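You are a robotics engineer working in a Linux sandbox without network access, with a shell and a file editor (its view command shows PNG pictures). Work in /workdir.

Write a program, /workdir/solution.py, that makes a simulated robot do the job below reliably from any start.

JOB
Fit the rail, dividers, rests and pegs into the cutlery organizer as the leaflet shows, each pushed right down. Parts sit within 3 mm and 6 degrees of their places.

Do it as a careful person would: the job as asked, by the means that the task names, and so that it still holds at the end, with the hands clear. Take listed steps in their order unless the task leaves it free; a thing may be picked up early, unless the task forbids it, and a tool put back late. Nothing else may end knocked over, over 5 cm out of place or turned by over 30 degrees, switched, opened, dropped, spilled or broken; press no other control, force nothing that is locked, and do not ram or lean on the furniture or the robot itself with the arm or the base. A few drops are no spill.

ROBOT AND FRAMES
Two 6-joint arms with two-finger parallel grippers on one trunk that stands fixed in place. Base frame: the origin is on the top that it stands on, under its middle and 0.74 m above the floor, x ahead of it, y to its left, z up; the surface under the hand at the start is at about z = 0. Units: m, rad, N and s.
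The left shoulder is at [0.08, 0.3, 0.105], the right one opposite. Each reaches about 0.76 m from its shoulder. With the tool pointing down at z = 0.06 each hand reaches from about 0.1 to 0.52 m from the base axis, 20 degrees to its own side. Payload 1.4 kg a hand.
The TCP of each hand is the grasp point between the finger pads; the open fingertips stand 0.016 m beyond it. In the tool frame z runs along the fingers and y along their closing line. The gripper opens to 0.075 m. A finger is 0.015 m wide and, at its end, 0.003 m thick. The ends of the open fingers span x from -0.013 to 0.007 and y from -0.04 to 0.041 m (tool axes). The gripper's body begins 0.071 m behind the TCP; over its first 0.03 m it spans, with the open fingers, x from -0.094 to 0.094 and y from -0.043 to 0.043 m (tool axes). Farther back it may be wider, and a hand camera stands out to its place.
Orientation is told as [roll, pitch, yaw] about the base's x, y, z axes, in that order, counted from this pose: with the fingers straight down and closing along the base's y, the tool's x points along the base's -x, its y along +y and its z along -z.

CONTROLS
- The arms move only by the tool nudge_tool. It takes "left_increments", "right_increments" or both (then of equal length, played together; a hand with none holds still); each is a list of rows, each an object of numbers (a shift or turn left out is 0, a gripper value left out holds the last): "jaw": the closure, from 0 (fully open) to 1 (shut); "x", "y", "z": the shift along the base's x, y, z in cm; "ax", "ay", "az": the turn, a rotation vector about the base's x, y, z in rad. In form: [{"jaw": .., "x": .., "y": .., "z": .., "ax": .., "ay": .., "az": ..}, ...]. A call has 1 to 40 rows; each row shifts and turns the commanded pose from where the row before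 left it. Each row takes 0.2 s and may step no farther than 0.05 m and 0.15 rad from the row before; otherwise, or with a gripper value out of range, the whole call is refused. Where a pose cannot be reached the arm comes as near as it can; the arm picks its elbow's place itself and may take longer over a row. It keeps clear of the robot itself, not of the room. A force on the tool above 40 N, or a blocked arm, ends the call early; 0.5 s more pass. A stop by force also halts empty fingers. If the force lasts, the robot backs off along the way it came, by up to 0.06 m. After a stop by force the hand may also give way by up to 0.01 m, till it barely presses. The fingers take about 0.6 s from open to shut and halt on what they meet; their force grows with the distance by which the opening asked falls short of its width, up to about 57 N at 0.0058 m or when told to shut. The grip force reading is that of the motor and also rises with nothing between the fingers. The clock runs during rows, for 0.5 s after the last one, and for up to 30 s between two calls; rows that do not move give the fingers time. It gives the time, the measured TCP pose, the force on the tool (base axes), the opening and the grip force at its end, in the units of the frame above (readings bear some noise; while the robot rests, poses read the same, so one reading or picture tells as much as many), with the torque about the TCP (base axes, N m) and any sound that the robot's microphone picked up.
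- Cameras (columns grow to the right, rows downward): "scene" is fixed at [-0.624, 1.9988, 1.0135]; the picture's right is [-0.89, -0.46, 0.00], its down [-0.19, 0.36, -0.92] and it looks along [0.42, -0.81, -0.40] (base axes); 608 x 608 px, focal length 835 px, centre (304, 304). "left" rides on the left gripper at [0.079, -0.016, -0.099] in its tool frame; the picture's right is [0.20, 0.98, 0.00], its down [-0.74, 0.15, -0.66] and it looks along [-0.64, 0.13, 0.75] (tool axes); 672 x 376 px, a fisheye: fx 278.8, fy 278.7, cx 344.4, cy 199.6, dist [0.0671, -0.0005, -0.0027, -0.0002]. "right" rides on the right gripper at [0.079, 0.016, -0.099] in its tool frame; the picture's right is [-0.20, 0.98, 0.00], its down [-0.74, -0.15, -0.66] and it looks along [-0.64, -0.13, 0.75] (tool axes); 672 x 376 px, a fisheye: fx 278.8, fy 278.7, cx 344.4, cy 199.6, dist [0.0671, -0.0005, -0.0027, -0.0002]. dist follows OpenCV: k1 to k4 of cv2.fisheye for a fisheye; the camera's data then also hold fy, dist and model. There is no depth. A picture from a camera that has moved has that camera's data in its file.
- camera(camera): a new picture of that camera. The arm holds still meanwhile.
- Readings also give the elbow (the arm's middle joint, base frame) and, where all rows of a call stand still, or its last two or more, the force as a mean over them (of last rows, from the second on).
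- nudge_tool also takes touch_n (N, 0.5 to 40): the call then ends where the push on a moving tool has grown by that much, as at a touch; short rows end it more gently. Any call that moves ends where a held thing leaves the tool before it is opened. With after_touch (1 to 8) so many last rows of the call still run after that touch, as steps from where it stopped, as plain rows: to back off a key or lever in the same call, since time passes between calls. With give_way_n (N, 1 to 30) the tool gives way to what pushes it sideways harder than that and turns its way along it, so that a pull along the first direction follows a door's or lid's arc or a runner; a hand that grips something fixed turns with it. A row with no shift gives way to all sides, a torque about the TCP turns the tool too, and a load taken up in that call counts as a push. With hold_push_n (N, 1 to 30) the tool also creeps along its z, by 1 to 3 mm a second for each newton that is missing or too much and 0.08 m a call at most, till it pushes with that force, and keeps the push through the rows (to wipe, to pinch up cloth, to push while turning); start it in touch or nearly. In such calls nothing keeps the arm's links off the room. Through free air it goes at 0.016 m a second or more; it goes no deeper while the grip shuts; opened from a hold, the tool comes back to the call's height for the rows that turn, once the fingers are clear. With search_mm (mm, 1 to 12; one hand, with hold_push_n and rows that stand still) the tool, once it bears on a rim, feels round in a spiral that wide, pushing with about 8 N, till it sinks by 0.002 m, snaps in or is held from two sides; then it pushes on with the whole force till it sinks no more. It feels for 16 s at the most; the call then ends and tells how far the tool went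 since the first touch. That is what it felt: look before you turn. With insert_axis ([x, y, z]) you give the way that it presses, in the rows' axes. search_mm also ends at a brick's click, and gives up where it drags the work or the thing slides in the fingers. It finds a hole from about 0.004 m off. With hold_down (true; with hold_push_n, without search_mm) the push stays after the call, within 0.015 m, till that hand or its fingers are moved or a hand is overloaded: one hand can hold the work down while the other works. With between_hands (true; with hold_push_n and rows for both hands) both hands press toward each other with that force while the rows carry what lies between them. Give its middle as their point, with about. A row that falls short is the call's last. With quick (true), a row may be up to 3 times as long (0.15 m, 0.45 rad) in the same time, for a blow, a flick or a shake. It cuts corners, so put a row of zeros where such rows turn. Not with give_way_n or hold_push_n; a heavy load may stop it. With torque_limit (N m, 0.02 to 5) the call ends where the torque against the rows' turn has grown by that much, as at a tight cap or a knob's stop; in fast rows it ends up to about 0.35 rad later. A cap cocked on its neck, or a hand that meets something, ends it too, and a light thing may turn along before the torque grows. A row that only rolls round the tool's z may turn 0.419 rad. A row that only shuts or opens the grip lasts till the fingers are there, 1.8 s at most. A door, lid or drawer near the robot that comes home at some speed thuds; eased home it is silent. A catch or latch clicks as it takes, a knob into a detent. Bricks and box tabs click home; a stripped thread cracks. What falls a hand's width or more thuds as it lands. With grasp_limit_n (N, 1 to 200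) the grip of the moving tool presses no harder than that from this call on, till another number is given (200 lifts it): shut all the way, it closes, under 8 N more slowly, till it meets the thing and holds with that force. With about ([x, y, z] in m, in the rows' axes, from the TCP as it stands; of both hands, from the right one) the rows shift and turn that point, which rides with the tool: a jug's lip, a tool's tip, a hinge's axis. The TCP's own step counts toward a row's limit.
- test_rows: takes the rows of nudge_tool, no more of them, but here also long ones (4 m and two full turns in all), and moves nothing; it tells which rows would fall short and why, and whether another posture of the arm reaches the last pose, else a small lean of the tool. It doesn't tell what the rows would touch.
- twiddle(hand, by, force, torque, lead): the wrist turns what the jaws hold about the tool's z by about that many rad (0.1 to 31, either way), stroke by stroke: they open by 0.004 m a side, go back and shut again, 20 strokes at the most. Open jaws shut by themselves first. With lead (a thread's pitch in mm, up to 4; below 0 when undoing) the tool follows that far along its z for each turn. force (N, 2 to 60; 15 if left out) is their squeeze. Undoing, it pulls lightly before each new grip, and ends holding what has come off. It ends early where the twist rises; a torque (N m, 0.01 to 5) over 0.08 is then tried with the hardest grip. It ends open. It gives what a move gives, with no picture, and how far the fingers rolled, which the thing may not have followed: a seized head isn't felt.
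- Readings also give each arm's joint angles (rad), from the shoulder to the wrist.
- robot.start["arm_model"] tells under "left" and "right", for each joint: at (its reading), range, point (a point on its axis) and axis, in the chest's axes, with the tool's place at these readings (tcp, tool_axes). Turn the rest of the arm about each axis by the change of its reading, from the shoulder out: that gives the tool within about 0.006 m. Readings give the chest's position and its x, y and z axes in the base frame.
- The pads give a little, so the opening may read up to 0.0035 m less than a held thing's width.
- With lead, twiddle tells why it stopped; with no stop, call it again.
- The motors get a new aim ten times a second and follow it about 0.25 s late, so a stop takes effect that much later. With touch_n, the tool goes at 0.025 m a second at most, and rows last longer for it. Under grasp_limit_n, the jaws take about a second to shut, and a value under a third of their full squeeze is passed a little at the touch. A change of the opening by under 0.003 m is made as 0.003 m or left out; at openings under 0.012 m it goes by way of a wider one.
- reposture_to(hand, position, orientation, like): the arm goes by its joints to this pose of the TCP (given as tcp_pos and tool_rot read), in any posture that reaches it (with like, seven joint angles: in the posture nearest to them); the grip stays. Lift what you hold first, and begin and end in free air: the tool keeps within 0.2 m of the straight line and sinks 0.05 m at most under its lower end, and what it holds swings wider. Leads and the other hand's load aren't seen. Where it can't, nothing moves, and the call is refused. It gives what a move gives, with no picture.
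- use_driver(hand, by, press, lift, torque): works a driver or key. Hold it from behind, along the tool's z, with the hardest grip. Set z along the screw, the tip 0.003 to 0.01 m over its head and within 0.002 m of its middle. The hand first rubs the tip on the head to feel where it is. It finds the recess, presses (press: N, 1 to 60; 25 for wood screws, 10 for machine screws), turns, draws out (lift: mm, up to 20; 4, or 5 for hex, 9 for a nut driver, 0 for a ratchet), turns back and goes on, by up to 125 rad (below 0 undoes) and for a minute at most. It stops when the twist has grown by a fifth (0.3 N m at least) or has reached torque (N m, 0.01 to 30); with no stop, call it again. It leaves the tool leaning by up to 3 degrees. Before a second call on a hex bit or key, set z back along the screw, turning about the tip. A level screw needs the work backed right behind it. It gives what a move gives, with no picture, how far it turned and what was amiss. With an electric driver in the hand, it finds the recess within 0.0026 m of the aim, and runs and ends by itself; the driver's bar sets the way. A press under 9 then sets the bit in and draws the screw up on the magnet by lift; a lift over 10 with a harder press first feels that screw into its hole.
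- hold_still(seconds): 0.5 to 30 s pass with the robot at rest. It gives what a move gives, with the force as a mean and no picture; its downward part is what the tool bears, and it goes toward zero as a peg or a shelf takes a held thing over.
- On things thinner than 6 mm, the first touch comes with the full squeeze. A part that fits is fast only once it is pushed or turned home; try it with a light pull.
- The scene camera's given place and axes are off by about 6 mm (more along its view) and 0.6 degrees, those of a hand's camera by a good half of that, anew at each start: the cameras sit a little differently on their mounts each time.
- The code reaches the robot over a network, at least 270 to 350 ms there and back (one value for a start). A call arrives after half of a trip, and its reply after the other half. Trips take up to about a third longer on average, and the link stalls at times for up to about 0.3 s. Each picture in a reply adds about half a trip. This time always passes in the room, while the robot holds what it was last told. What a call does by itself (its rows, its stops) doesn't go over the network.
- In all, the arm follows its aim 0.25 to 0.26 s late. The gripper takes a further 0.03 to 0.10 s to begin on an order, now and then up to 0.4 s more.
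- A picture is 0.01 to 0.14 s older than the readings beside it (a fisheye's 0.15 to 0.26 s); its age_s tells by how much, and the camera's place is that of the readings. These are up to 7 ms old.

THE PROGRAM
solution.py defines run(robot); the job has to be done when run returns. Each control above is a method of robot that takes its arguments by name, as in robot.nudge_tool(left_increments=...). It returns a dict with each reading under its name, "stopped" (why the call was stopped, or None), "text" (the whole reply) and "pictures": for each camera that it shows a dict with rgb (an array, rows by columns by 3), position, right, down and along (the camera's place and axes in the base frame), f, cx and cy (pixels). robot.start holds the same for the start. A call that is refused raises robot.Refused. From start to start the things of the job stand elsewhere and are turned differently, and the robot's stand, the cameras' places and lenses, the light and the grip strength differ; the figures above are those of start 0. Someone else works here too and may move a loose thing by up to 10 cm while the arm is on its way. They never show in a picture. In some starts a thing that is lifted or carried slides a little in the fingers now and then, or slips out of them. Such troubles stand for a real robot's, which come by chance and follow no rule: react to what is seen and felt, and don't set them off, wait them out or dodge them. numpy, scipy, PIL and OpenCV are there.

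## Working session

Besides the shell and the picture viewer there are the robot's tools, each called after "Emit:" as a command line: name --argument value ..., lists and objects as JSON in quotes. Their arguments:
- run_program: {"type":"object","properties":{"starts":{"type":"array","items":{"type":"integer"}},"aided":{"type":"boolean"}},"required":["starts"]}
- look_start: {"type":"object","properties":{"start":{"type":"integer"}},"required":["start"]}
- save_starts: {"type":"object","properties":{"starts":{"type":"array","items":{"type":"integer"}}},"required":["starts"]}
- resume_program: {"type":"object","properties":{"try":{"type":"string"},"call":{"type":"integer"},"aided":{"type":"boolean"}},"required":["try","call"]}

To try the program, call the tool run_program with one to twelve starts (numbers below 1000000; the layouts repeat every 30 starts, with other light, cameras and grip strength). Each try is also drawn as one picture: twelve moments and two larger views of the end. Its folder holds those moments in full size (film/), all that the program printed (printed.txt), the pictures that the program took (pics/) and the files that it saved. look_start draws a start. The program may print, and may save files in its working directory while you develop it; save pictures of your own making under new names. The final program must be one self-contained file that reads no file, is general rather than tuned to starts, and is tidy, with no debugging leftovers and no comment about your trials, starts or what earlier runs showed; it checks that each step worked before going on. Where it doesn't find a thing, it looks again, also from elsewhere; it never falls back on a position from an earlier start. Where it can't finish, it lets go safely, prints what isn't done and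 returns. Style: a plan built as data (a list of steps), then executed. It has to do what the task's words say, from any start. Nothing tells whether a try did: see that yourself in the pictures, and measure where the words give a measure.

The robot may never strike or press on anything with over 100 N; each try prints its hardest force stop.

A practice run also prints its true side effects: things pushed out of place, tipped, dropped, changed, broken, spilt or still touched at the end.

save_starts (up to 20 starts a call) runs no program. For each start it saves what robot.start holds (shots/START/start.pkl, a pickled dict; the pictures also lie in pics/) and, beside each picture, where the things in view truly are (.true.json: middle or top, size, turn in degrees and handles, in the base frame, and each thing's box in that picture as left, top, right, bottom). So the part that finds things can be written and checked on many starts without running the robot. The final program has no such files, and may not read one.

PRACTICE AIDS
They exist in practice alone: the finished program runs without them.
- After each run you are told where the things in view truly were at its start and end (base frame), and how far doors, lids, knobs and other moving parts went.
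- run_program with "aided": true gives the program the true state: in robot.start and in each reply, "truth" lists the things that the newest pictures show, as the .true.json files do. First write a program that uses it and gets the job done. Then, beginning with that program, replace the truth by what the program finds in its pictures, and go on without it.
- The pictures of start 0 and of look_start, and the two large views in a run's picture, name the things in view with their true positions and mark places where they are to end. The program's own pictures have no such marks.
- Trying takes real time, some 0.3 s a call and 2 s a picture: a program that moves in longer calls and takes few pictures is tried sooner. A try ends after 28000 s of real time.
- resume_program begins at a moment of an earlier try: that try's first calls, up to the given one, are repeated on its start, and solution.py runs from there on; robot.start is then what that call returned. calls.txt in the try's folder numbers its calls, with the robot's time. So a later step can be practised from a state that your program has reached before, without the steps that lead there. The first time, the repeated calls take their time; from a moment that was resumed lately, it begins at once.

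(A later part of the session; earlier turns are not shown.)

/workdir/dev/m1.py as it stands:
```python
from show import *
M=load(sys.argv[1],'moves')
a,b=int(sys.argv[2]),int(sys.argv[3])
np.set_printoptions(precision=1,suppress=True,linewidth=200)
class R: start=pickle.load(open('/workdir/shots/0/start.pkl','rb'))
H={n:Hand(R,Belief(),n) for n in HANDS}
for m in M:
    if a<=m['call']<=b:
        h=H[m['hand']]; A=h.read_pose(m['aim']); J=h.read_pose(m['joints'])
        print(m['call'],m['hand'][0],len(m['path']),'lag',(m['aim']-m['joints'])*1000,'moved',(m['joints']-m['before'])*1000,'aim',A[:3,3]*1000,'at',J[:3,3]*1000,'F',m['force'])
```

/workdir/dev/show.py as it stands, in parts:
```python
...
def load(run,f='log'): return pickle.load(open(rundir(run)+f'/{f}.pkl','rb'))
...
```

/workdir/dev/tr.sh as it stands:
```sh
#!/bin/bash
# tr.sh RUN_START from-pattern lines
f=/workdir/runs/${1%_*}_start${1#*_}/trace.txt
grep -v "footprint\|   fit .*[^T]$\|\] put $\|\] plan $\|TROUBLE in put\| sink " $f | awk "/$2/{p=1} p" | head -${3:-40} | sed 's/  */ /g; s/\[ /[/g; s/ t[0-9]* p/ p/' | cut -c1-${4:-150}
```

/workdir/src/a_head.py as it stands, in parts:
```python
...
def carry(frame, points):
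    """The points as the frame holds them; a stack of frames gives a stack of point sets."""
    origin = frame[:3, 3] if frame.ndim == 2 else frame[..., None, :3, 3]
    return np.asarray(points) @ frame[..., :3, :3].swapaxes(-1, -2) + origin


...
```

```bash
cd /workdir; dev/tr.sh 017_1 "= rest 1" 75; grep TROUBLE runs/017_start1/trace.txt | head -5
```

```text
[400 p99] fit =========== rest 1
[400 p99] pick rest left cost 8.3 at [113.8 50.6 10. ] tool [6. -0. 23.] tilt 0.20
[410 p102] pick done, slid [-0.1 -1.2 -0.4 -1.5 -0. 1.7] w17.4
[410 p102] destination 0 organizer [322.3 152.6 15.1]
[411 p102] insert organizer [322.3 152.6 15.1]
[412 p103] watch [1.6 2. 84.6 1.6 2.2 84.2] F[-0.3 -0.7 0.5] w17.4
[415 p104] watch [1.7 -0.5 12.8 1.7 -0.1 12.4] F[0.8 0.3 1. ] w17.4
[418 p104] thread gate 10 jams 0 read [0.5 -0.1 7.6 0.5 0.1 7.6] F[1. -1.4 7.9] JAM
[420 p105] watch [0.7 -0.1 12.6 0.7 0.2 12.7] F[0.4 0.5 -1.9] w17.4
[424 p105] thread gate 10 jams 1 read [-1.5 -0.1 4. -1.5 -0.3 3.8] F[-1.4 1.3 -1. ] ok
[430 p106] fit rest 0.53 n14 c0 [0. -0. -0. 0. 0. 0.] REJECT
[430 p106] watch [-1.4 -0.5 -0.2 -1.4 -0.6 -0.5] F[-1.7 0.8 -0.8] w17.4
[433 p107] fit =========== rest 2
[433 p107] pick rest left cost 8.6 at [138.8 183.4 10. ] tool [0. 0. 23.] tilt 0.40
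[443 p110] pick done, slid [0.6 0.5 -0.7 -1.6 -0.2 3.2] w17.2
[443 p110] destination 0 organizer [320.2 212.2 15.3]
[444 p110] insert organizer [320.2 212.2 15.3]
[445 p111] watch [-2.2 -4.3 83.2 -2.2 -4. 83.4] F[-2.4 -0.9 -0.9] w17.2
[447 p112] watch [-0.2 2.4 32.1 -0.3 2.7 36. ] F[-1.7 0.2 22.2] w17.4
[452 p113] fit rest 0.32 n37 c1 [0.1 0. 0.1 0. -0. -0. ] REJECT
[452 p113] watch [-0.3 2.8 14.5 -0.3 3.1 15.3] F[1.9 0. 8.8] w17.4
[456 p114] fit rest 0.31 n37 c1 [0.1 0. 0.1 -0. -0. -0. ] REJECT
[456 p114] watch [-0.4 2.6 14.8 -0.4 2.7 15. ] F[0.4 0.8 7.1] w17.4
[459 p115] fit rest 0.30 n37 c1 [0.1 0. 0.1 -0. -0. -0. ] REJECT
[459 p115] watch [-0.6 2.2 15.1 -0.6 2.3 14.8] F[-1.4 -0.2 7.1] w17.4
[461 p115] thread gate 10 jams 0 read [-0.5 1.1 12.6 -0.5 1.3 12.6] F[-0.1 3.1 22.6] JAM
[463 p116] fit rest 0.32 n37 c1 [0.1 0. 0.1 -0. -0. 0. ] REJECT
[463 p116] watch [-0.9 -0.5 15.2 -0.9 -0.4 14.9] F[-2.5 1.1 0.6] w17.4
[465 p116] thread gate 10 jams 1 read [-0.8 -1.7 12. -0.8 -1.4 12.3] F[-0.8 3.4 24. ] JAM
[467 p117] fit rest 0.27 n37 c2 [0.1 0. 0.2 0. -0.1 -0. ] REJECT
[467 p117] watch [-1.1 -3.6 15.1 -1.1 -3.5 15.2] F[-1. 1.7 -0.9] w17.4
[469 p118] watch [-1. -3.7 14.9 -1. -3.6 14.7] F[1.7 1.5 9.8] w17.4
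[471 p119] fit rest 0.29 n37 c1 [0.1 0. 0.1 -0. -0. -0. ] REJECT
[471 p119] watch [-0.8 -3.5 14.9 -0.8 -3.4 14.8] F[-2.1 1. 8.4] w17.4
[473 p120] watch [-0.5 -3.4 14.8 -0.5 -3.3 14.9] F[0.8 0.5 11. ] w17.4
[475 p121] fit rest 0.28 n37 c1 [0.1 0. 0.1 0. -0. -0. ] REJECT
[475 p121] watch [-0.5 -3.4 14.8 -0.5 -3.2 14.9] F[1.1 1. 10.5] w17.4
[478 p121] thread gate 10 jams 2 read [-0.4 -4.1 11.9 -0.4 -3.9 12.1] F[-0.8 2.2 22.8] JAM
[480 p122] fit rest 0.31 n37 c1 [0. 0. 0.1 -0. 0. 0. ] REJECT
[480 p122] watch [-0.7 -3.6 14.8 -0.7 -3.4 15. ] F[-2.8 0.7 0.4] w17.4
[482 p123] watch [-0.5 -3.5 14.9 -0.5 -3.4 14.8] F[1.3 -0.8 10.4] w17.4
[484 p124] watch [-0.4 -3.4 14.8 -0.4 -3.3 14.9] F[-1.9 -0.2 9.6] w17.4
[486 p125] fit rest 0.31 n37 c0 [0. -0. 0.1 0. 0. -0. ] REJECT
[486 p125] watch [-0.5 -3.3 14.9 -0.5 -3.2 14.9] F[-2.5 0.2 8.7] w17.4
[488 p126] fit rest 0.31 n37 c0 [0. 0. 0.1 0. 0. -0. ] REJECT
[488 p126] watch [-0.5 -3.2 14.8 -0.5 -3.1 15. ] F[-0.7 -0.1 8.4] w17.4
[491 p126] thread gate 10 jams 3 read [-0.4 -4. 11.5 -0.4 -3.7 11.5] F[-0.5 2.7 24. ] JAM
[493 p127] fit rest 0.32 n146 c3 [-2. -0. -1.7 -0. -0. 0. ] WIDE REJECT
[493 p127] watch [-0.4 -3.7 58.4 -0.4 -3.5 58.4] F[0.7 0. -1.5] w17.4
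[495 p128] fit rest 0.32 n37 c0 [0. -0. 0. 0. 0. 0.] REJECT
[495 p128] watch [-0.6 -5.7 14.8 -0.6 -5.9 14.8] F[-1.7 0.3 8.5] w17.4
[497 p129] fit rest 0.34 n37 c1 [0.1 -0. 0.1 -0. 0. -0. ] REJECT
[497 p129] watch [-0.5 -5.5 14.5 -0.5 -5.3 14.8] F[0.9 1.4 10.8] w17.4
[499 p130] fit rest 0.34 n37 c1 [0.1 -0. 0.1 0. -0. -0. ] REJECT
[499 p130] watch [-0.4 -5.3 14.7 -0.4 -5.1 14.8] F[-1.4 2.5 8.1] w17.4
[501 p131] watch [-0.5 -4.9 14.7 -0.5 -4.9 14.7] F[-1.9 -0.1 9.2] w17.4
[504 p131] thread gate 10 jams 4 read [-0.3 -5.4 11.4 -0.3 -5.2 12.1] F[-2. 1.6 22.9] JAM
[506 p132] watch [-0.8 -4.4 14.6 -0.8 -4.2 15.2] F[-2.8 1. 0.5] w17.4
[508 p133] fit rest 0.30 n37 c1 [0. -0. 0.1 -0. 0. 0. ] REJECT
[508 p133] watch [-0.5 -4.3 14.6 -0.5 -4.3 14.8] F[0.3 0.9 9.8] w17.4
[510 p134] fit rest 0.35 n37 c1 [0. -0. 0.1 0. 0. -0. ] REJECT
[510 p134] watch [-0.5 -4.2 14.6 -0.5 -4.1 14.7] F[-2.4 1. 8.4] w17.4
[512 p135] fit rest 0.30 n37 c1 [0. -0. 0.1 0. 0. -0. ] REJECT
[512 p135] watch [-0.5 -4.2 14.6 -0.5 -4.1 14.8] F[1.2 1.6 8.8] w17.4
[514 p136] fit rest 0.30 n37 c1 [0.1 0. 0.1 -0. 0. -0. ] REJECT
[514 p136] watch [-0.4 -4.3 14.7 -0.4 -4.1 14.9] F[1.4 1.5 11.1] w17.4
[517 p136] thread gate 10 jams 5 read [-0.4 -5.8 11.6 -0.4 -5.4 11.4] F[-0.9 3.2 23.6] JAM
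[519 p137] watch [-0.5 -4.5 15.1 -0.5 -4. 14.9] F[-2.6 2.2 3.3] w17.4
[521 p138] fit rest 0.31 n37 c1 [0. -0. 0.1 -0. 0. 0. ] REJECT
[521 p138] watch [-0.5 -4.2 14.8 -0.5 -4.2 14.9] F[0.5 0.2 10.1] w17.4
[523 p139] watch [-0.4 -4.2 14.5 -0.4 -4.1 14.9] F[0.9 1.4 9.8] w17.4
[525 p140] fit rest 0.31 n37 c1 [0. -0. 0.1 0. 0. -0. ] REJECT
[525 p140] watch [-0.4 -4.2 14.6 -0.4 -4.1 14.8] F[-1.9 0. 8.1] w17.4
[527 p141] fit rest 0.31 n37 c1 [0. -0. 0.1 0. 0. -0. ] REJECT
[527 p141] watch [-0.4 -4.2 14.6 -0.4 -4. 14.8] F[-3.1 0.1 9.6] w17.4
[100 t295 p29] TROUBLE in insert the left arm was stopped: stopped in row 7 (left hand): the force on the tool passed its limit at 48 N (the readings are from after the stop); the commanded pose is now the measured one
[100 t295 p29] TROUBLE in put the left arm was stopped: stopped in row 7 (left hand): the force on the tool passed its limit at 48 N (the readings are from after the stop); the commanded pose is now the measured one
[550 t1341 p148] TROUBLE in insert the left arm was stopped: stopped in row 11 (left hand): the force on the tool passed its limit at 52 N (the readings are from after the stop); the commanded pose is now the measured one
[550 t1341 p148] TROUBLE in put the left arm was stopped: stopped in row 11 (left hand): the force on the tool passed its limit at 52 N (the readings are from after the stop); the commanded pose is now the measured one
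[551 t1343 p148] TROUBLE in put the rest can't be set down as it is held
```

```bash
cd /workdir/dev; CROP="(210,60,520,330)" COLS=3 python3 show.py 017_1 1.6 110 111 112 113 127 148; grep -A12 "p111\] watch" ../runs/017_start1/trace.txt | cut -c1-140 | head -8; python3 m1.py 017_1 444 452 | cut -c1-200
```

```text
149
[445 t1113 p111] watch [-2.2 -4.3 83.2 -2.2 -4.  83.4] F[-2.4 -0.9 -0.9] w17.2
[447 t1117 p112]    fit organizer 0.69 n900 c3 [ 1.2  1.5 -2.7  0.4 -0.2  0. ]  
[447 t1117 p112]    fit rest 0.53 n72 c2 [-3.9 -0.   8.1 -0.  -1.8 -0. ] WIDE 
[447 t1117 p112] watch [-0.2  2.4 32.1 -0.3  2.7 36. ] F[-1.7  0.2 22.2] w17.4
[452 t1129 p113]    fit organizer 0.73 n900 c10 [-1.2 -0.9  1.7 -0.3  0.3 -0.1]  
[452 t1129 p113]    fit rest 0.32 n37 c1 [ 0.1  0.   0.1  0.  -0.  -0. ]  REJECT
[452 t1129 p113] watch [-0.3  2.8 14.5 -0.3  3.1 15.3] F[1.9 0.  8.8] w17.4
[456 t1137 p114]    fit organizer 0.72 n900 c0 [-1.   0.2  0.1 -0.   0.  -0.1] WIDE 
444 l 31 lag [ -5.1  28.7 -30.5  15.9  -0.9  -6.7] moved [  957.   454.  -487.   -47.  -782. -2697.] aim [320.7 213.1 124.1] at [316.8 215.5 123.3] F [-2.4 -0.9 -0.9]
446 l 13 lag [ -5.2  36.3  -8.8  -4.1  33.2 -15.5] moved [  17.   33.  218. -271.  -45.  -10.] aim [325.7 215.   55.4] at [322.1 211.3  63.1] F [-1.7  0.2 22.2]
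448 l 8 lag [ -6.7  27.2 -22.7  18.5  24.1  -3.1] moved [-31.  33.  32. -59.  43.  19.] aim [324.7 211.5  44.6] at [322.9 209.6  46.5] F [ 1.7 -0.5  4.5]
449 l 8 lag [ -4.9  31.8 -26.7  24.4  17.7  -5.2] moved [-7.  0. -2.  0. 11.  7.] aim [324.4 210.8  44.7] at [323.1 209.4  46.8] F [-1.5  0.7  3.7]
450 l 8 lag [ -5.9  25.7 -19.8  19.6  19.7  -3.3] moved [ -4.  11. -12.  10.   3.   3.] aim [324.1 210.3  44.6] at [323.5 208.6  46.8] F [ 1.3 -0.6  4.1]
451 l 8 lag [ -7.9  28.7 -17.6  22.7  17.6  -4.3] moved [-3.  2. -2.  2.  7.  6.] aim [322.1 210.2  43.1] at [323.3 208.9  46.7] F [1.9 0.  8.8]
```

View /workdir/pics/a.png

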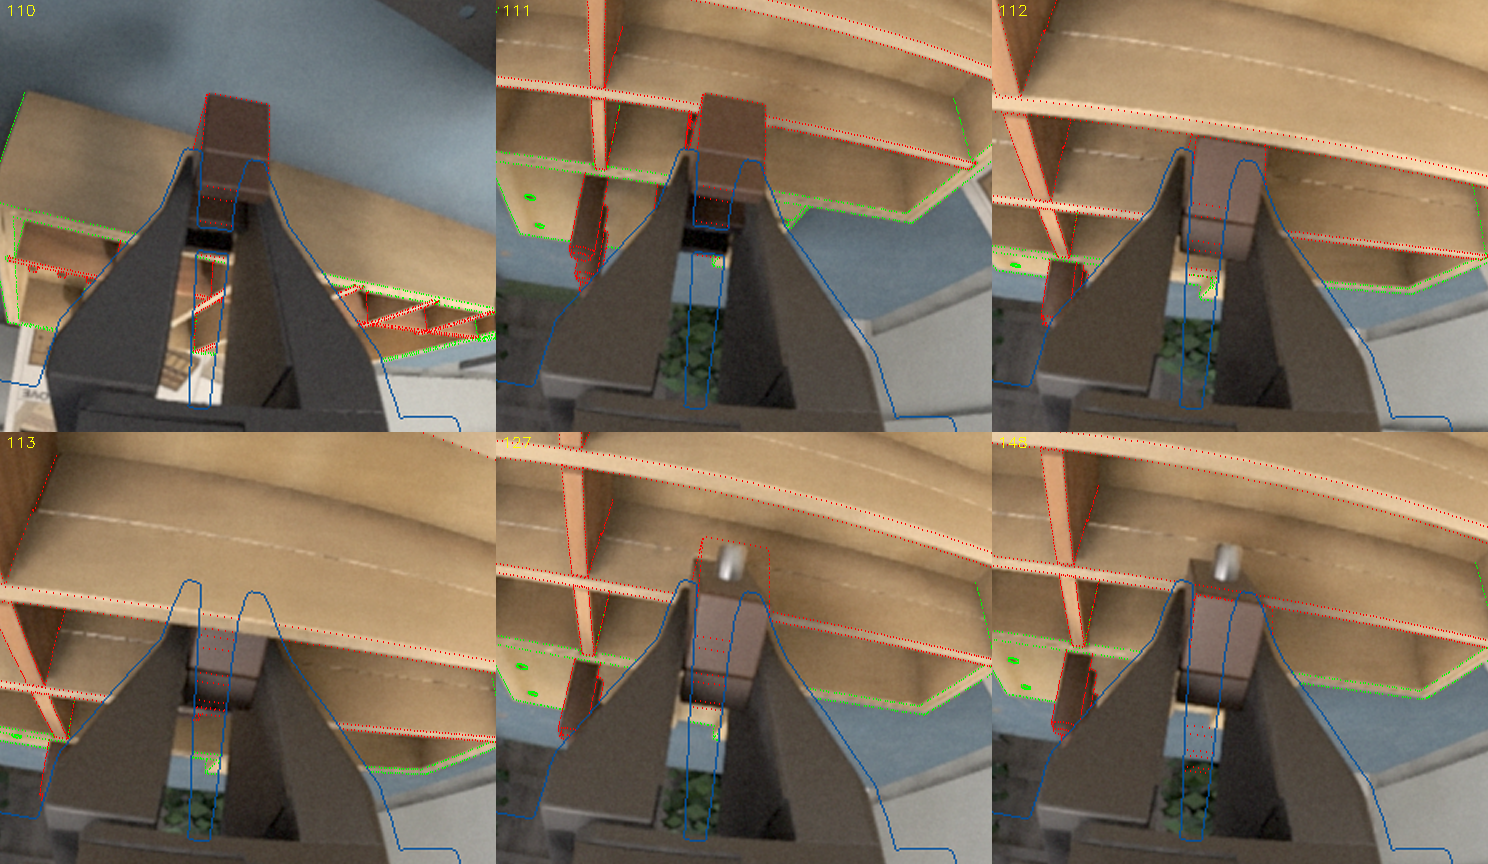

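```bash
cd /workdir; sed -i 's/| awk/| grep -v "^ *File\\|^   [^f]*$\\|^    \\|END" | awk/' dev/tr.sh; dev/tr.sh 017_1 "= long divider 2" 14; cd dev; python3 m1.py 017_1 96 101 | cut -c1-200; cd ..; dev/tr.sh 017_2 "= rest 3" 45;  grep -B4 "TROUBLE in insert" runs/017_start9/trace.txt | grep -v "   fit" | cut -c1-150
```

```text
[202 p49] fit =========== long divider 2
[202 p49] pick long divider left cost 15.2 at [301.9 603.1 6. ] tool [-58.3 0. 35. ] tilt 0.10
[212 p52] pick done, slid [-0. -0.2 -0.2 -1. -0.1 2. ] w5.3
[212 p52] destination 0 organizer [329.5 240.9 15.1]
[213 p52] insert organizer [329.5 240.9 15.1]
[214 p53] watch [-0.1 -1.7 71.3 -0.1 -1.7 64.7] F[-4. 0.1 -1.7] w5.3
[218 p54] watch [-0.2 -0.3 47.9 -0.2 -0.4 44.1] F[3.8 -0.4 0.3] w5.3
[225 p55] watch [1.1 -0.3 34.2 1.1 -0.2 38.1] F[3.9 -0.9 -0.1] w5.3
[225 p55] thread gate 44 jams 0 read [1.1 -0.3 34.2 1.1 -0.2 38.1] F[3.9 -0.9 -0.1] ok
[232 p56] watch [0.3 0.4 11.8 0.3 0.2 14.1] F[3.9 -0.5 -0.5] w5.3
[232 p56] thread gate 22 jams 0 read [0.3 0.4 11.8 0.3 0.2 14.1] F[3.9 -0.5 -0.5] ok
[239 p57] watch [0.2 -0.3 -1.3 0.2 -0. -2.3] F[-4.4 1.4 -1.3] w5.3
[242 p58] fit =========== long divider 3
[242 p58] pick long divider left cost 17.3 at [302. 563. 5.9] tool [-72.9 0. 35. ] tilt 0.10
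96 l 21 lag [ 1.1  2.2  0.1 14.5 74.9  7.5] moved [ -1.  -2.  19. -19.  12.   0.] aim [268.2 291.3  75.3] at [269.7 277.9  74.7] F [ 1.1 -2.3  0.8]
97 l 8 lag [ 1.   4.  -1.2 17.  74.7 10.4] moved [  0.   0.  10. -13.   0.  -3.] aim [268.2 291.3  72.8] at [269.8 277.8  72.2] F [ 0.6 -2.8 -0.8]
98 l 8 lag [ 2.9  2.2 -1.5 17.1 72.7  7.5] moved [ -2.   5.  14. -17.   2.   3.] aim [268.3 291.2  68.8] at [269.9 277.8  67.8] F [-0.4 -3.2  0.2]
100 l 8 lag [0. 0. 0. 0. 0. 0.] moved [ 16.   0.  74. -93. -10. -23.] aim [269.4 279.3  49.6] at [269.4 279.3  49.6] F [-1.7  1.1  6.2]
101 l 3 lag [-2.5 -3.4 -1.9  2.2  4.   2.5] moved [  3. -16. -65.  84.  -4.  -3.] aim [269.3 279.4  69.7] at [269.  279.3  68.5] F [-0.4 -1.2 -2.3]
[362 p101] fit =========== rest 3
[362 p101] pick rest right cost 34.1 at [195.5 -301. 9. ] tool [0. 10. 24.] tilt 1.57
[369 p104] pick done, slid [0.7 7.4 -0. 8.6 0.1 0.5] w45.1
[369 p104] destination 48 None [110. -515.9 8.9]
[370 p104] insert None [110. -515.9 8.9]
[371 p105] watch [-0.3 64. -2.2 -0.3 64.1 -1.8] F[-0.8 -0.9 0.4] w45.1
[373 p106] fit organizer 0.55 n416 c0 [0.2 -0.2 -0.4 -0. 0.1 -0. ] REJECT
[373 p106] watch [-0.6 9.1 -0.2 -0.6 9.3 -0.4] F[-0.5 1.1 0.6] w45.1
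[377 p107] fit organizer 0.55 n350 c0 [0.3 -0.1 -0.1 -0. 0.1 -0. ] REJECT
[377 p107] watch [0.1 0.7 1.2 0.1 0.8 1.5] F[0.5 1.2 -0.5] w45.1
[380 p108] fit organizer 0.60 n491 c1 [0.4 -0.1 -1. -0.1 0.1 -0.1] REJECT
[380 p108] pick rest right cost 19.5 at [108.6 -516.3 8.9] tool [0. 10. 24.] tilt 0.90
[383 p109] fit organizer 0.55 n269 c2 [1.5 0.3 0.9 0. -0.4 0. ] REJECT
[388 p111] pick done, slid [-0.4 0.5 0.2 0.8 0. -0.5] w45.1
[388 p111] destination 22 board [202.4 -479.1 15.6]
[390 p111] insert board [202.4 -479.1 15.6]
[391 p112] watch [1.1 1.8 63.6 1.1 1.2 64.1] F[-0.6 -1.4 0.6] w45.1
[394 p113] watch [0.8 -0.5 13.9 0.8 -0.6 14. ] F[-1. -2.5 -0.3] w45.1
[398 p113] thread gate 10 jams 0 read [-0.5 -0.8 4.1 -0.5 -0.9 3.9] F[-1. -1.7 0.5] ok
[404 p114] watch [0.1 -1.2 0.6 0.1 -1.3 0.8] F[1.1 2.3 -1.6] w45.1
[407 p115] pick rest right cost 8.0 at [203.1 -479.2 15.6] tool [6. -0. 27.] tilt 0.20
[414 p118] pick done, slid [-0.1 0.5 0.2 -2.5 0.1 1.2] w17.4
[414 p118] destination 0 organizer [247.9 -34.7 15. ]
[415 p118] insert organizer [247.9 -34.7 15. ]
[416 p119] watch [0.5 0.8 83.7 0.5 0.8 84. ] F[2. 3. 1.3] w17.4
[419 p120] watch [7.9 -0.7 18.3 6.9 -0.4 27.9] F[-0.6 -1.5 -0.8] w17.4
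[421 p121] watch [3.8 0.7 16.6 3.8 1. 17. ] F[-2. -2.3 6.9] w17.4
[423 p122] fit rest 0.34 n34 c0 [0. 0. 0. 0. -0. 0.] REJECT
[423 p122] watch [3.5 0.4 16.6 3.5 0.6 17. ] F[-3. 1.7 11.1] w17.4
[425 p123] watch [3.5 0.3 16.6 3.5 0.5 17.2] F[-3.9 1.4 11.8] w17.4
[428 p123] thread gate 10 jams 0 read [3.3 0. 15.3 3.3 0.3 15.6] F[-7.1 0.1 23.9] JAM
[430 p124] fit rest 0.32 n34 c0 [-0. 0. -0. 0. 0. 0.] REJECT
[430 p124] watch [3.8 -0.5 16.7 3.8 -0.1 17.2] F[-2.3 1.4 7.7] w17.4
[432 p125] fit rest 0.32 n34 c0 [0. 0. 0. 0. -0. 0.] REJECT
[432 p125] watch [3.5 -0.6 16.6 3.5 -0.5 17.1] F[-2.8 1. 12.3] w17.4
[434 p126] watch [3.4 -0.7 16.4 3.4 -0.6 17.1] F[-3.5 1.2 15.2] w17.4
[436 p127] watch [3.6 -0.7 16.6 3.6 -0.4 17.3] F[-4.2 -1.9 10.3] w17.4
[438 p128] watch [21. -0.7 25.4 20.6 -0.5 31.4] F[-2.5 1.8 9.2] w17.4
[441 p128] STOP/SOUND stopped in row 3 (right hand): the force on the tool passed its limit at 42 N (the readings are from after the stop); the comman
[441 p128] TROUBLE in insert the right arm was stopped: stopped in row 3 (right hand): the force on the tool passed its limit at 42 N (the readings ar
[441 p128] back_off 
[444 p128] back_off 
[444 p128] back_off 
[444 p128] back_off 
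[444 p128] back_off 
[52 t166 p19] sink read [ 6.7 -5.3  5.8  6.4 -2.1 17.9] F[-0.3  0.4 25.4] sag [ 2.4  1.2 -2.2  4.5 -2.7 -3.8]
[54 t168 p20] watch [10.  -1.7  2.6  8.6 -0.2 34.6] F[-3.7 -0.4  4.9] w5.4
[54 t168 p20] TROUBLE in insert the rail won't go right down
--
[329 t786 p94] sink read [ 2.2  0.2 -1.6  2.2  0.2 -1.1] F[ 2.7 -3.3 13.1] sag [-0.1  0.5 -3.   3.5  0.9  4.6]
[331 t787 p95] watch [-0.2  0.4  3.6 -0.4  0.2 -0.8] F[ 0.5  0.3 -1. ] w17.3
[331 t787 p95] TROUBLE in insert the rest won't go right down
--
[425 t1020 p119] sink read [-0.7 -1.5  2.2 -0.7 -1.5  2.2] F[0.4 0.5 8.4] sag [ 2.   2.2 -2.6  0.7 -4.4 -7.5]
[427 t1021 p120] watch [-0.4 -0.9  6.1 -0.4 -0.9  6.1] F[-2.5  1.7 -1. ] w16.7
[427 t1021 p120] TROUBLE in insert the peg won't go right down
```

```bash
cd /workdir; grep -v "footprint" runs/017_start9/trace.txt | awk '/= cross rail/{p=1} p' | head -36 | sed 's/  */ /g; s/\[ /[/g; s/ t[0-9]* p/ p/' | cut -c1-140;  grep -v "footprint\|   fit .*[^T]$" runs/017_start1/trace.txt | awk '/= cross rail/{p=1} p' | head -42 | sed 's/  */ /g; s/\[ /[/g; s/ t[0-9]* p/ p/' | cut -c1-140
```

```text
[29 p13] fit =========== cross rail
[29 p13] plan 
[29 p13] pick rail left cost 6.9 at [360.4 688.4 6.1] tool [-27. 0. 35.] tilt 0.35
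[32 p14] fit rack 0.75 n900 c5 [0.2 -3.1 -1.2 -0.1 -0.2 -0.6] 
[32 p14] fit rail 0.74 n234 c0 [-0.1 -0. -0. -0. -0. -0. ] 
[37 p15] fit rack 0.75 n900 c0 [-0.1 0.2 0. 0.1 -0. 0.1] 
[37 p15] fit rail 0.67 n126 c0 [-0. 0. 0.4 -0. -0.1 -0. ] 
[39 p16] fit rail 0.83 n126 c1 [0.1 0.1 -0.1 0.1 -0.1 -0. ] 
[39 p16] pick done, slid [-0. -0.1 0.1 0.6 0.1 0.2] w5.4
[39 p16] put 
[39 p16] destination 0 organizer [344.5 286.8 15.2]
[40 p16] insert organizer [344.5 286.8 15.2]
[41 p17] fit organizer 0.88 n900 c4 [-0.7 -1.3 -2. -0.2 0.1 -0. ] 
[41 p17] fit rail 0.73 n200 c4 [-3.2 0.1 -8.3 -0.1 4.3 0. ] WIDE 
[41 p17] watch [-2.6 0.7 82. -3.8 -1.1 52.4] F[0.3 0.7 0.5] w5.4
[43 p18] fit organizer 0.90 n900 c6 [-0.8 -0.9 -0.2 -0.2 0.1 0.1] 
[43 p18] fit rail 0.73 n132 c4 [-0.1 0.1 0.2 -0. -0.1 -0. ] 
[43 p18] watch [1. 0.4 47.3 1. 0.9 47.5] F[1.5 0.3 0.5] w5.4
[50 p18] sink read [0.4 -0.3 -8.9 0.4 -1.2 -8. ] F[2.5 1. 0.9] sag [2.4 1.2 -2.2 4.5 -2.7 -3.8]
[51 p19] fit organizer 0.90 n900 c2 [0.4 -0. 0.3 0. -0. -0.1] 
[51 p19] fit rail 0.78 n193 c1 [-0.1 0.1 0.4 -0. -0.2 -0. ] WIDE 
[51 p19] watch [-0.1 -0.7 34.6 -0.1 -0.8 36.6] F[2.5 1. 0.9] w5.4
[51 p19] thread gate 44 jams 0 read [-0.1 -0.7 34.6 -0.1 -0.8 36.6] F[2.5 1. 0.9] ok
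[52 p19] sink read [6.7 -5.3 5.8 6.4 -2.1 17.9] F[-0.3 0.4 25.4] sag [2.4 1.2 -2.2 4.5 -2.7 -3.8]
[54 p20] fit organizer 0.91 n900 c1 [-2.1 -0.6 -1. -0.1 0.3 0.1] 
[54 p20] fit rail 0.81 n192 c3 [1.5 -0. 1.2 -0. -3. -0. ] WIDE 
[54 p20] watch [10. -1.7 2.6 8.6 -0.2 34.6] F[-3.7 -0.4 4.9] w5.4
[54 p20] TROUBLE in insert the rail won't go right down
[54 p20] TROUBLE in put the rail won't go right down
[54 p20] back_off 
[57 p20] put 
[57 p20] destination 0 organizer [343.9 287.1 15.1]
[58 p20] insert organizer [343.9 287.1 15.1]
[59 p21] fit organizer 0.89 n900 c2 [1.3 0.5 -0.3 0.1 -0.2 0. ] 
[59 p21] fit rail 0.68 n126 c0 [-0.1 0. 0. -0. 0. -0. ] 
[59 p21] watch [-0.3 1. 73.5 -0.3 -0. 73.6] F[3.2 0.7 -0.2] w5.4
[35 p14] fit =========== cross rail
[35 p14] plan 
[35 p14] pick rail left cost 6.8 at [360.2 678.4 6.1] tool [-27. 0. 35.] tilt 0.35
[43 p17] pick done, slid [-0.1 0.7 0.1 0.4 0.1 0.7] w5.5
[43 p17] put 
[43 p17] destination 0 organizer [279.5 297.6 15.2]
[44 p17] insert organizer [279.5 297.6 15.2]
[45 p18] watch [1.3 -14.4 76.3 1.3 -16.2 71.4] F[2. 0.3 0.4] w5.5
[48 p19] watch [0.1 -0.5 71.6 0.1 -0.4 70.2] F[-0.4 0.3 -3. ] w5.5
[50 p20] watch [-6.1 0.6 65.3 -6.1 -0.1 58.8] F[-1. 1.1 -1.9] w5.5
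[55 p21] watch [3.8 -1. 45.2 3.7 -0.3 51.7] F[2.6 0.3 1.6] w5.5
[60 p22] watch [0.4 0.2 47.6 0.4 -0.1 50.6] F[0.1 0. 1.9] w5.5
[67 p22] sink read [0.1 -1. -9.2 0.1 -0.1 -9.8] F[0.4 -0.5 0.6] sag [-2.7 3.4 -1. -4.3 -25.2 7.4]
[68 p23] watch [3.5 -0.8 20.8 1.8 -0.1 56.3] F[0.4 -0.5 0.6] w5.3
[68 p23] thread gate 44 jams 0 read [3.5 -0.8 20.8 1.8 -0.1 56.3] F[0.4 -0.5 0.6] JAM
[70 p24] watch [-2.6 -1.1 51.7 -3.5 0.4 77.5] F[-1.1 0.3 -2.4] w5.3
[75 p25] watch [-3.6 0.1 52.5 -3.7 0.7 43.9] F[0.5 0.3 0.4] w5.3
[80 p26] watch [-3.5 0.5 50.7 -3.5 0.3 44.8] F[2.5 -3. 0.5] w5.3
[85 p27] watch [-3.5 0.4 51. -3.5 -0.2 44.5] F[-0.9 -3.1 -0.3] w5.3
[87 p28] watch [-3.4 -0.2 51.5 -3.4 -0.3 44.9] F[1.1 -7.2 2. ] w5.3
[98 p28] sink read [-0.2 0.5 -9.2 -0.2 -0.4 -8.4] F[-0.4 -3.2 0.2] sag [-0.3 1.2 -1.6 17.6 74.8 8.2]
[99 p29] watch [-3.9 -0.3 35.1 -3.9 0.1 35. ] F[-0.4 -3.2 0.2] w5.3
[99 p29] thread gate 44 jams 1 read [-3.9 -0.3 35.1 -3.9 0.1 35. ] F[-0.4 -3.2 0.2] ok
[100 p29] STOP/SOUND stopped in row 7 (left hand): the force on the tool passed its limit at 48 N (the readings are from after the stop); th
[100 p29] TROUBLE in insert the left arm was stopped: stopped in row 7 (left hand): the force on the tool passed its limit at 48 N (the read
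[100 p29] TROUBLE in put the left arm was stopped: stopped in row 7 (left hand): the force on the tool passed its limit at 48 N (the reading
[100 p29] back_off 
[102 p29] put 
[102 p29] destination 0 organizer [266. 302.6 15.1]
[103 p29] insert organizer [266. 302.6 15.1]
[104 p30] watch [-0.8 3. 73.9 -0.9 5.4 74.2] F[-0.6 -0.3 -2.6] w5.3
[109 p31] watch [12.9 3.4 37.9 12.1 2.3 62.1] F[-0.8 0.3 -1.8] w5.3
[114 p32] watch [11.5 0.1 39. 10.9 0.3 60. ] F[1.1 0.4 0. ] w5.3
[119 p33] watch [10.3 -0.4 40.3 9.8 -1.2 59. ] F[-1.3 0.6 0.7] w5.3
[124 p34] watch [7.8 -0.7 41.9 7.5 -1.5 56.5] F[0.5 -0.6 2.4] w5.3
[135 p34] sink read [-2.1 0.7 -5.7 -2.1 -0.3 -9.7] F[0.9 -0.4 10. ] sag [-1.1 -5.3 6.8 -23. -41.3 -2.3]
[135 p34] thread gate 44 jams 0 read [-2. 0.7 38.3 -2.1 -0.3 34.3] F[0.9 -0.4 10. ] JAM
[137 p35] watch [-3. 0.4 38.7 -3.9 -0.1 64.5] F[0.2 0.2 -1.6] w5.3
[142 p36] watch [-2.2 0.8 32.1 -2.3 -0.3 22.5] F[1.8 -0.4 0. ] w5.3
[146 p37] watch [-1.5 -0.5 49.1 -1.5 0.1 47. ] F[1.9 -1. -0.1] w5.3
[151 p37] sink read [-0.3 -0.2 -8.5 -0.3 -0.1 -8.5] F[-1.2 -0.1 -0.1] sag [-2.7 -5.2 4.3 -17.1 -5. -2.4]
[152 p38] watch [-0.4 0.4 34.9 -0.4 0.3 35.6] F[-1.2 -0.1 -0.1] w5.3
```

```bash
cd /workdir/dev; python3 m1.py 017_1 44 67 | sed 's/  */ /g; s/\[ /[/g' | cut -c1-170; grep "p1[89]\]\|p2[0-3]\]" ../runs/017_start1/trace.txt | grep "   fit" | sed 's/  */ /g; s/\[ /[/g' | cut -c1-100; COLS=2 python3 show.py 017_1 1.1 19 20 22 23
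```

```text
44 l 29 lag [-6.4 -2.6 -0.4 1.5 9.9 10.3] moved [-1175. -855. 925. 215. 620. 2754.] aim [286.2 274.3 125.1] at [285.9 274. 124.2] F [2. 0.3 0.4]
46 l 8 lag [1.5 5.5 -5.7 2.8 3.8 1.7] moved [-37. -65. 68. 0. 7. 42.] aim [270.8 271.7 120.9] at [269.8 271. 120.4] F [1.4 0.2 0.1]
47 l 8 lag [-3.5 4.7 -5.7 4.1 4.2 1. ] moved [6. 4. -5. 3. 2. 2.] aim [271.2 272.3 121.6] at [270.7 272.4 121. ] F [-0.4 0.3 -3. ]
49 l 8 lag [-2.3 2.6 -4.1 1.4 5.1 3.9] moved [-4. 7. 87. -87. 1. 2.] aim [271. 272.1 98.4] at [269.9 271.9 97.7] F [-1. 1.1 -1.9]
51 l 8 lag [-0.9 4.9 -2.2 -2.7 -9.8 0.6] moved [11. 2. 54. -56. 33. -7.] aim [271. 277.8 83.9] at [270.2 279.9 84.6] F [-0.7 0. -0.3]
52 l 8 lag [-5.1 4.9 -3.4 -2.2 -15. 6. ] moved [5. 1. 2. -3. 0. -7.] aim [271.1 277.1 83.4] at [270.1 280.9 83.9] F [-2. -1.2 -0.4]
53 l 8 lag [-3.3 1.4 0.4 -4.9 -19. 7.7] moved [-4. 4. -4. 2. -1. 1.] aim [271.2 275.7 83.2] at [270.6 279.8 84.1] F [0.2 1.1 0.1]
54 l 8 lag [-2.1 4.4 -2.5 -0.9 -24. 3.8] moved [-1. -5. 5. -6. 0. 6.] aim [271. 275. 83.] at [271. 279.6 83.8] F [2.6 0.3 1.6]
56 l 8 lag [-4.2 5.9 -2.5 -3.5 -29.5 6.6] moved [0. -2. -1. 2. -4. -4.] aim [270.9 272.9 83.1] at [270.5 278.9 84.3] F [0. 0.9 0.5]
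57 l 8 lag [-5.1 4.2 -2.8 -4.4 -34.5 3.6] moved [0. 3. 0. 0. 0. 4.] aim [271. 271.8 82.8] at [270.6 278.9 83.8] F [-1. -0.3 1.2]
58 l 8 lag [-4.1 4.7 -3.2 -5.3 -34.5 6.2] moved [-2. -1. 0. 0. -5. -4.] aim [271.1 270.7 82.9] at [270.2 277.7 83.8] F [-1.7 -0.1 0.4]
59 l 8 lag [-1.8 3.9 -1.6 -8.2 -35.5 2.2] moved [-2. 1. -2. 2. -4. 5.] aim [271.2 269.8 82.9] at [270.3 276.6 84. ] F [0.1 0. 1.9]
61 l 8 lag [-1.3 4.1 -4.1 -6.1 -35.1 5.7] moved [4. 0. 9. -11. -6. -8.] aim [271.3 269.8 81.1] at [270. 276.4 81.6] F [1.9 0.1 1.9]
62 l 8 lag [-0.4 4. -1.3 -5.6 -32. 5.9] moved [0. 0. -4. 0. -4. 1.] aim [271.6 269.8 81.4] at [270.9 275.5 82.5] F [-0.4 0. 1.4]
63 l 8 lag [-2.4 9. -5.2 -2.1 -27.5 7.6] moved [3. -5. 5. -3. -3. -1.] aim [271.2 270.3 81.2] at [270.3 275.8 82.1] F [2.2 -1.4 3.2]
64 l 8 lag [-3.3 1. 0.9 -4.8 -22.2 7.8] moved [0. 11. -8. 5. -2. 1.] aim [271.3 270.7 81.1] at [271. 275.3 82. ] F [0.4 -0.8 1.1]
65 l 19 lag [-4.3 3. -0.9 -4.2 -26.7 8.5] moved [0. -2. 24. -24. 9. 0.] aim [270.9 271.4 75.7] at [270.5 276.9 76.6] F [-2.1 -0.2 0.6]
66 l 8 lag [-1.4 2.8 -1.5 -1.4 -26.6 6.5] moved [-3. 2. 9. -13. 0. 2.] aim [270.9 271.4 73.2] at [271. 276.2 74. ] F [-0.7 0.4 0.1]
67 l 8 lag [-4.5 5. -3.9 0.9 -24.6 6.6] moved [3. 1. 16. -19. -2. 0.] aim [270.9 271.3 69.2] at [271. 276.5 69.8] F [0.4 -0.5 0.6]
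[45 t168 p18] fit organizer 0.83 n900 c5 [-1.7 15.7 -0.9 -0.3 -0.3 0.1] 
[45 t168 p18] fit rail 0.53 n179 c1 [0.1 0.1 -0.1 -0. 0. -0. ] 
[48 t174 p19] fit organizer 0.82 n900 c5 [0.7 0.4 -0.4 0. 0. 0.3] 
[48 t174 p19] fit rail 0.43 n118 c2 [0.1 0.2 -0.3 -0. 0.1 0. ] 
[50 t177 p20] fit organizer 0.82 n900 c1 [-0.1 0.3 -0.3 0.1 -0. -0. ] 
[50 t177 p20] fit rail 0.50 n158 c5 [-6.2 0.1 14.3 -0. 1. -0. ] WIDE 
[55 t188 p21] fit organizer 0.82 n900 c15 [-2. -0.6 0.5 -0.2 0.2 -0.1] 
[55 t188 p21] fit rail 0.58 n157 c1 [-0.1 0.1 0.2 -0. -0.1 0. ] 
[60 t199 p22] fit organizer 0.82 n900 c7 [0.2 0.2 -0.6 0.1 0.1 0.1] 
[60 t199 p22] fit rail 0.63 n131 c2 [0. 0.1 0.2 0. -0.1 0. ] 
[68 t221 p23] fit organizer 0.82 n900 c1 [0.1 -0.1 0.3 -0. 0.1 0.1] 
[68 t221 p23] fit rail 0.38 n148 c10 [2. 0.1 4.7 0. -5.6 0. ] WIDE 
149
```

View /workdir/pics/a.png

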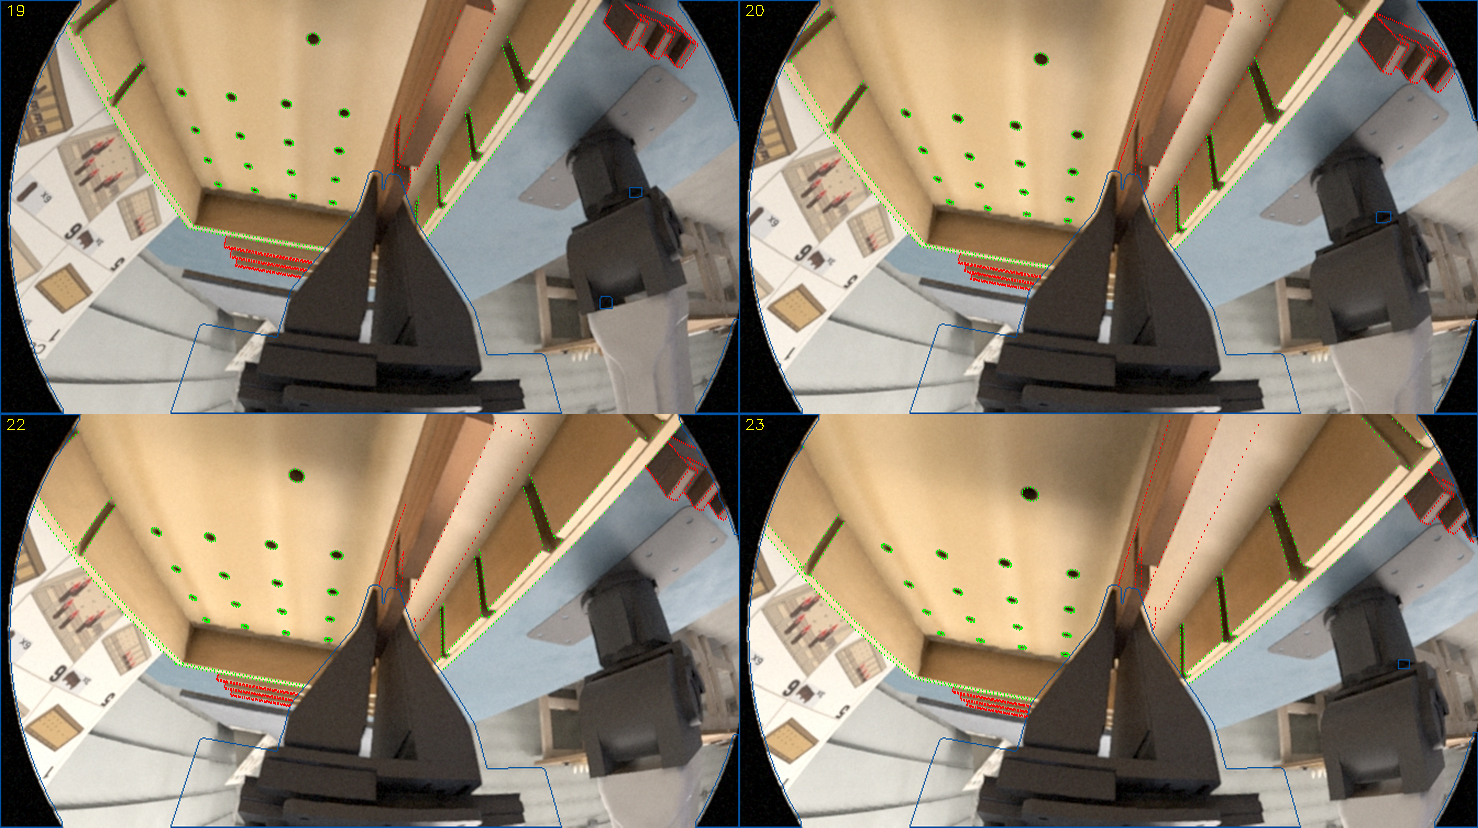

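```bash
cd /workdir/dev; CROP="(320,0,500,190)" COLS=4 python3 show.py 017_1 2.4 16 17 18r 18:1 19r 20:1 20 30; python3 - <<'E'
from show import *
L=load('017_1')
for i in (16,17,18,19,20,22,23,30):
    e=L[i]; t=[t for t in e['truth'] if t['name']=='cross rail']; F=e['things'][3][1]
    print(i,[(u['centre'],u['yaw'],u['tilt'],u['foot_top_z']) for u in t],carry(F,(0,0,0.022)),'%.1f'%np.degrees(np.arccos(F[2,2])))
E
```

```text
149
16 [([0.36, 0.679, 0.028], 0.0, 0, [0.006, 0.05])] [0.359 0.677 0.028] 0.9
17 [([0.36, 0.679, 0.069], 0.0, 0, [0.047, 0.091])] [0.359 0.678 0.069] 0.8
18 [([0.283, 0.3, 0.111], 91.0, 0, [0.089, 0.133])] [0.282 0.301 0.111] 1.0
19 [([0.268, 0.298, 0.108], 91.0, 1, [0.084, 0.133])] [0.267 0.299 0.108] 0.2
20 [([0.268, 0.297, 0.085], 91.0, 1, [0.061, 0.11])] [0.266 0.293 0.099] 1.0
22 [([0.268, 0.304, 0.073], 91.0, 3, [0.042, 0.103])] [0.266 0.299 0.086] 0.5
23 [([0.268, 0.304, 0.059], 91.0, 7, [0.015, 0.104])] [0.267 0.299 0.076] 5.6
30 [([0.264, 0.306, 0.094], 91.0, 1, [0.069, 0.118])] [0.262 0.302 0.111] 0.7
```

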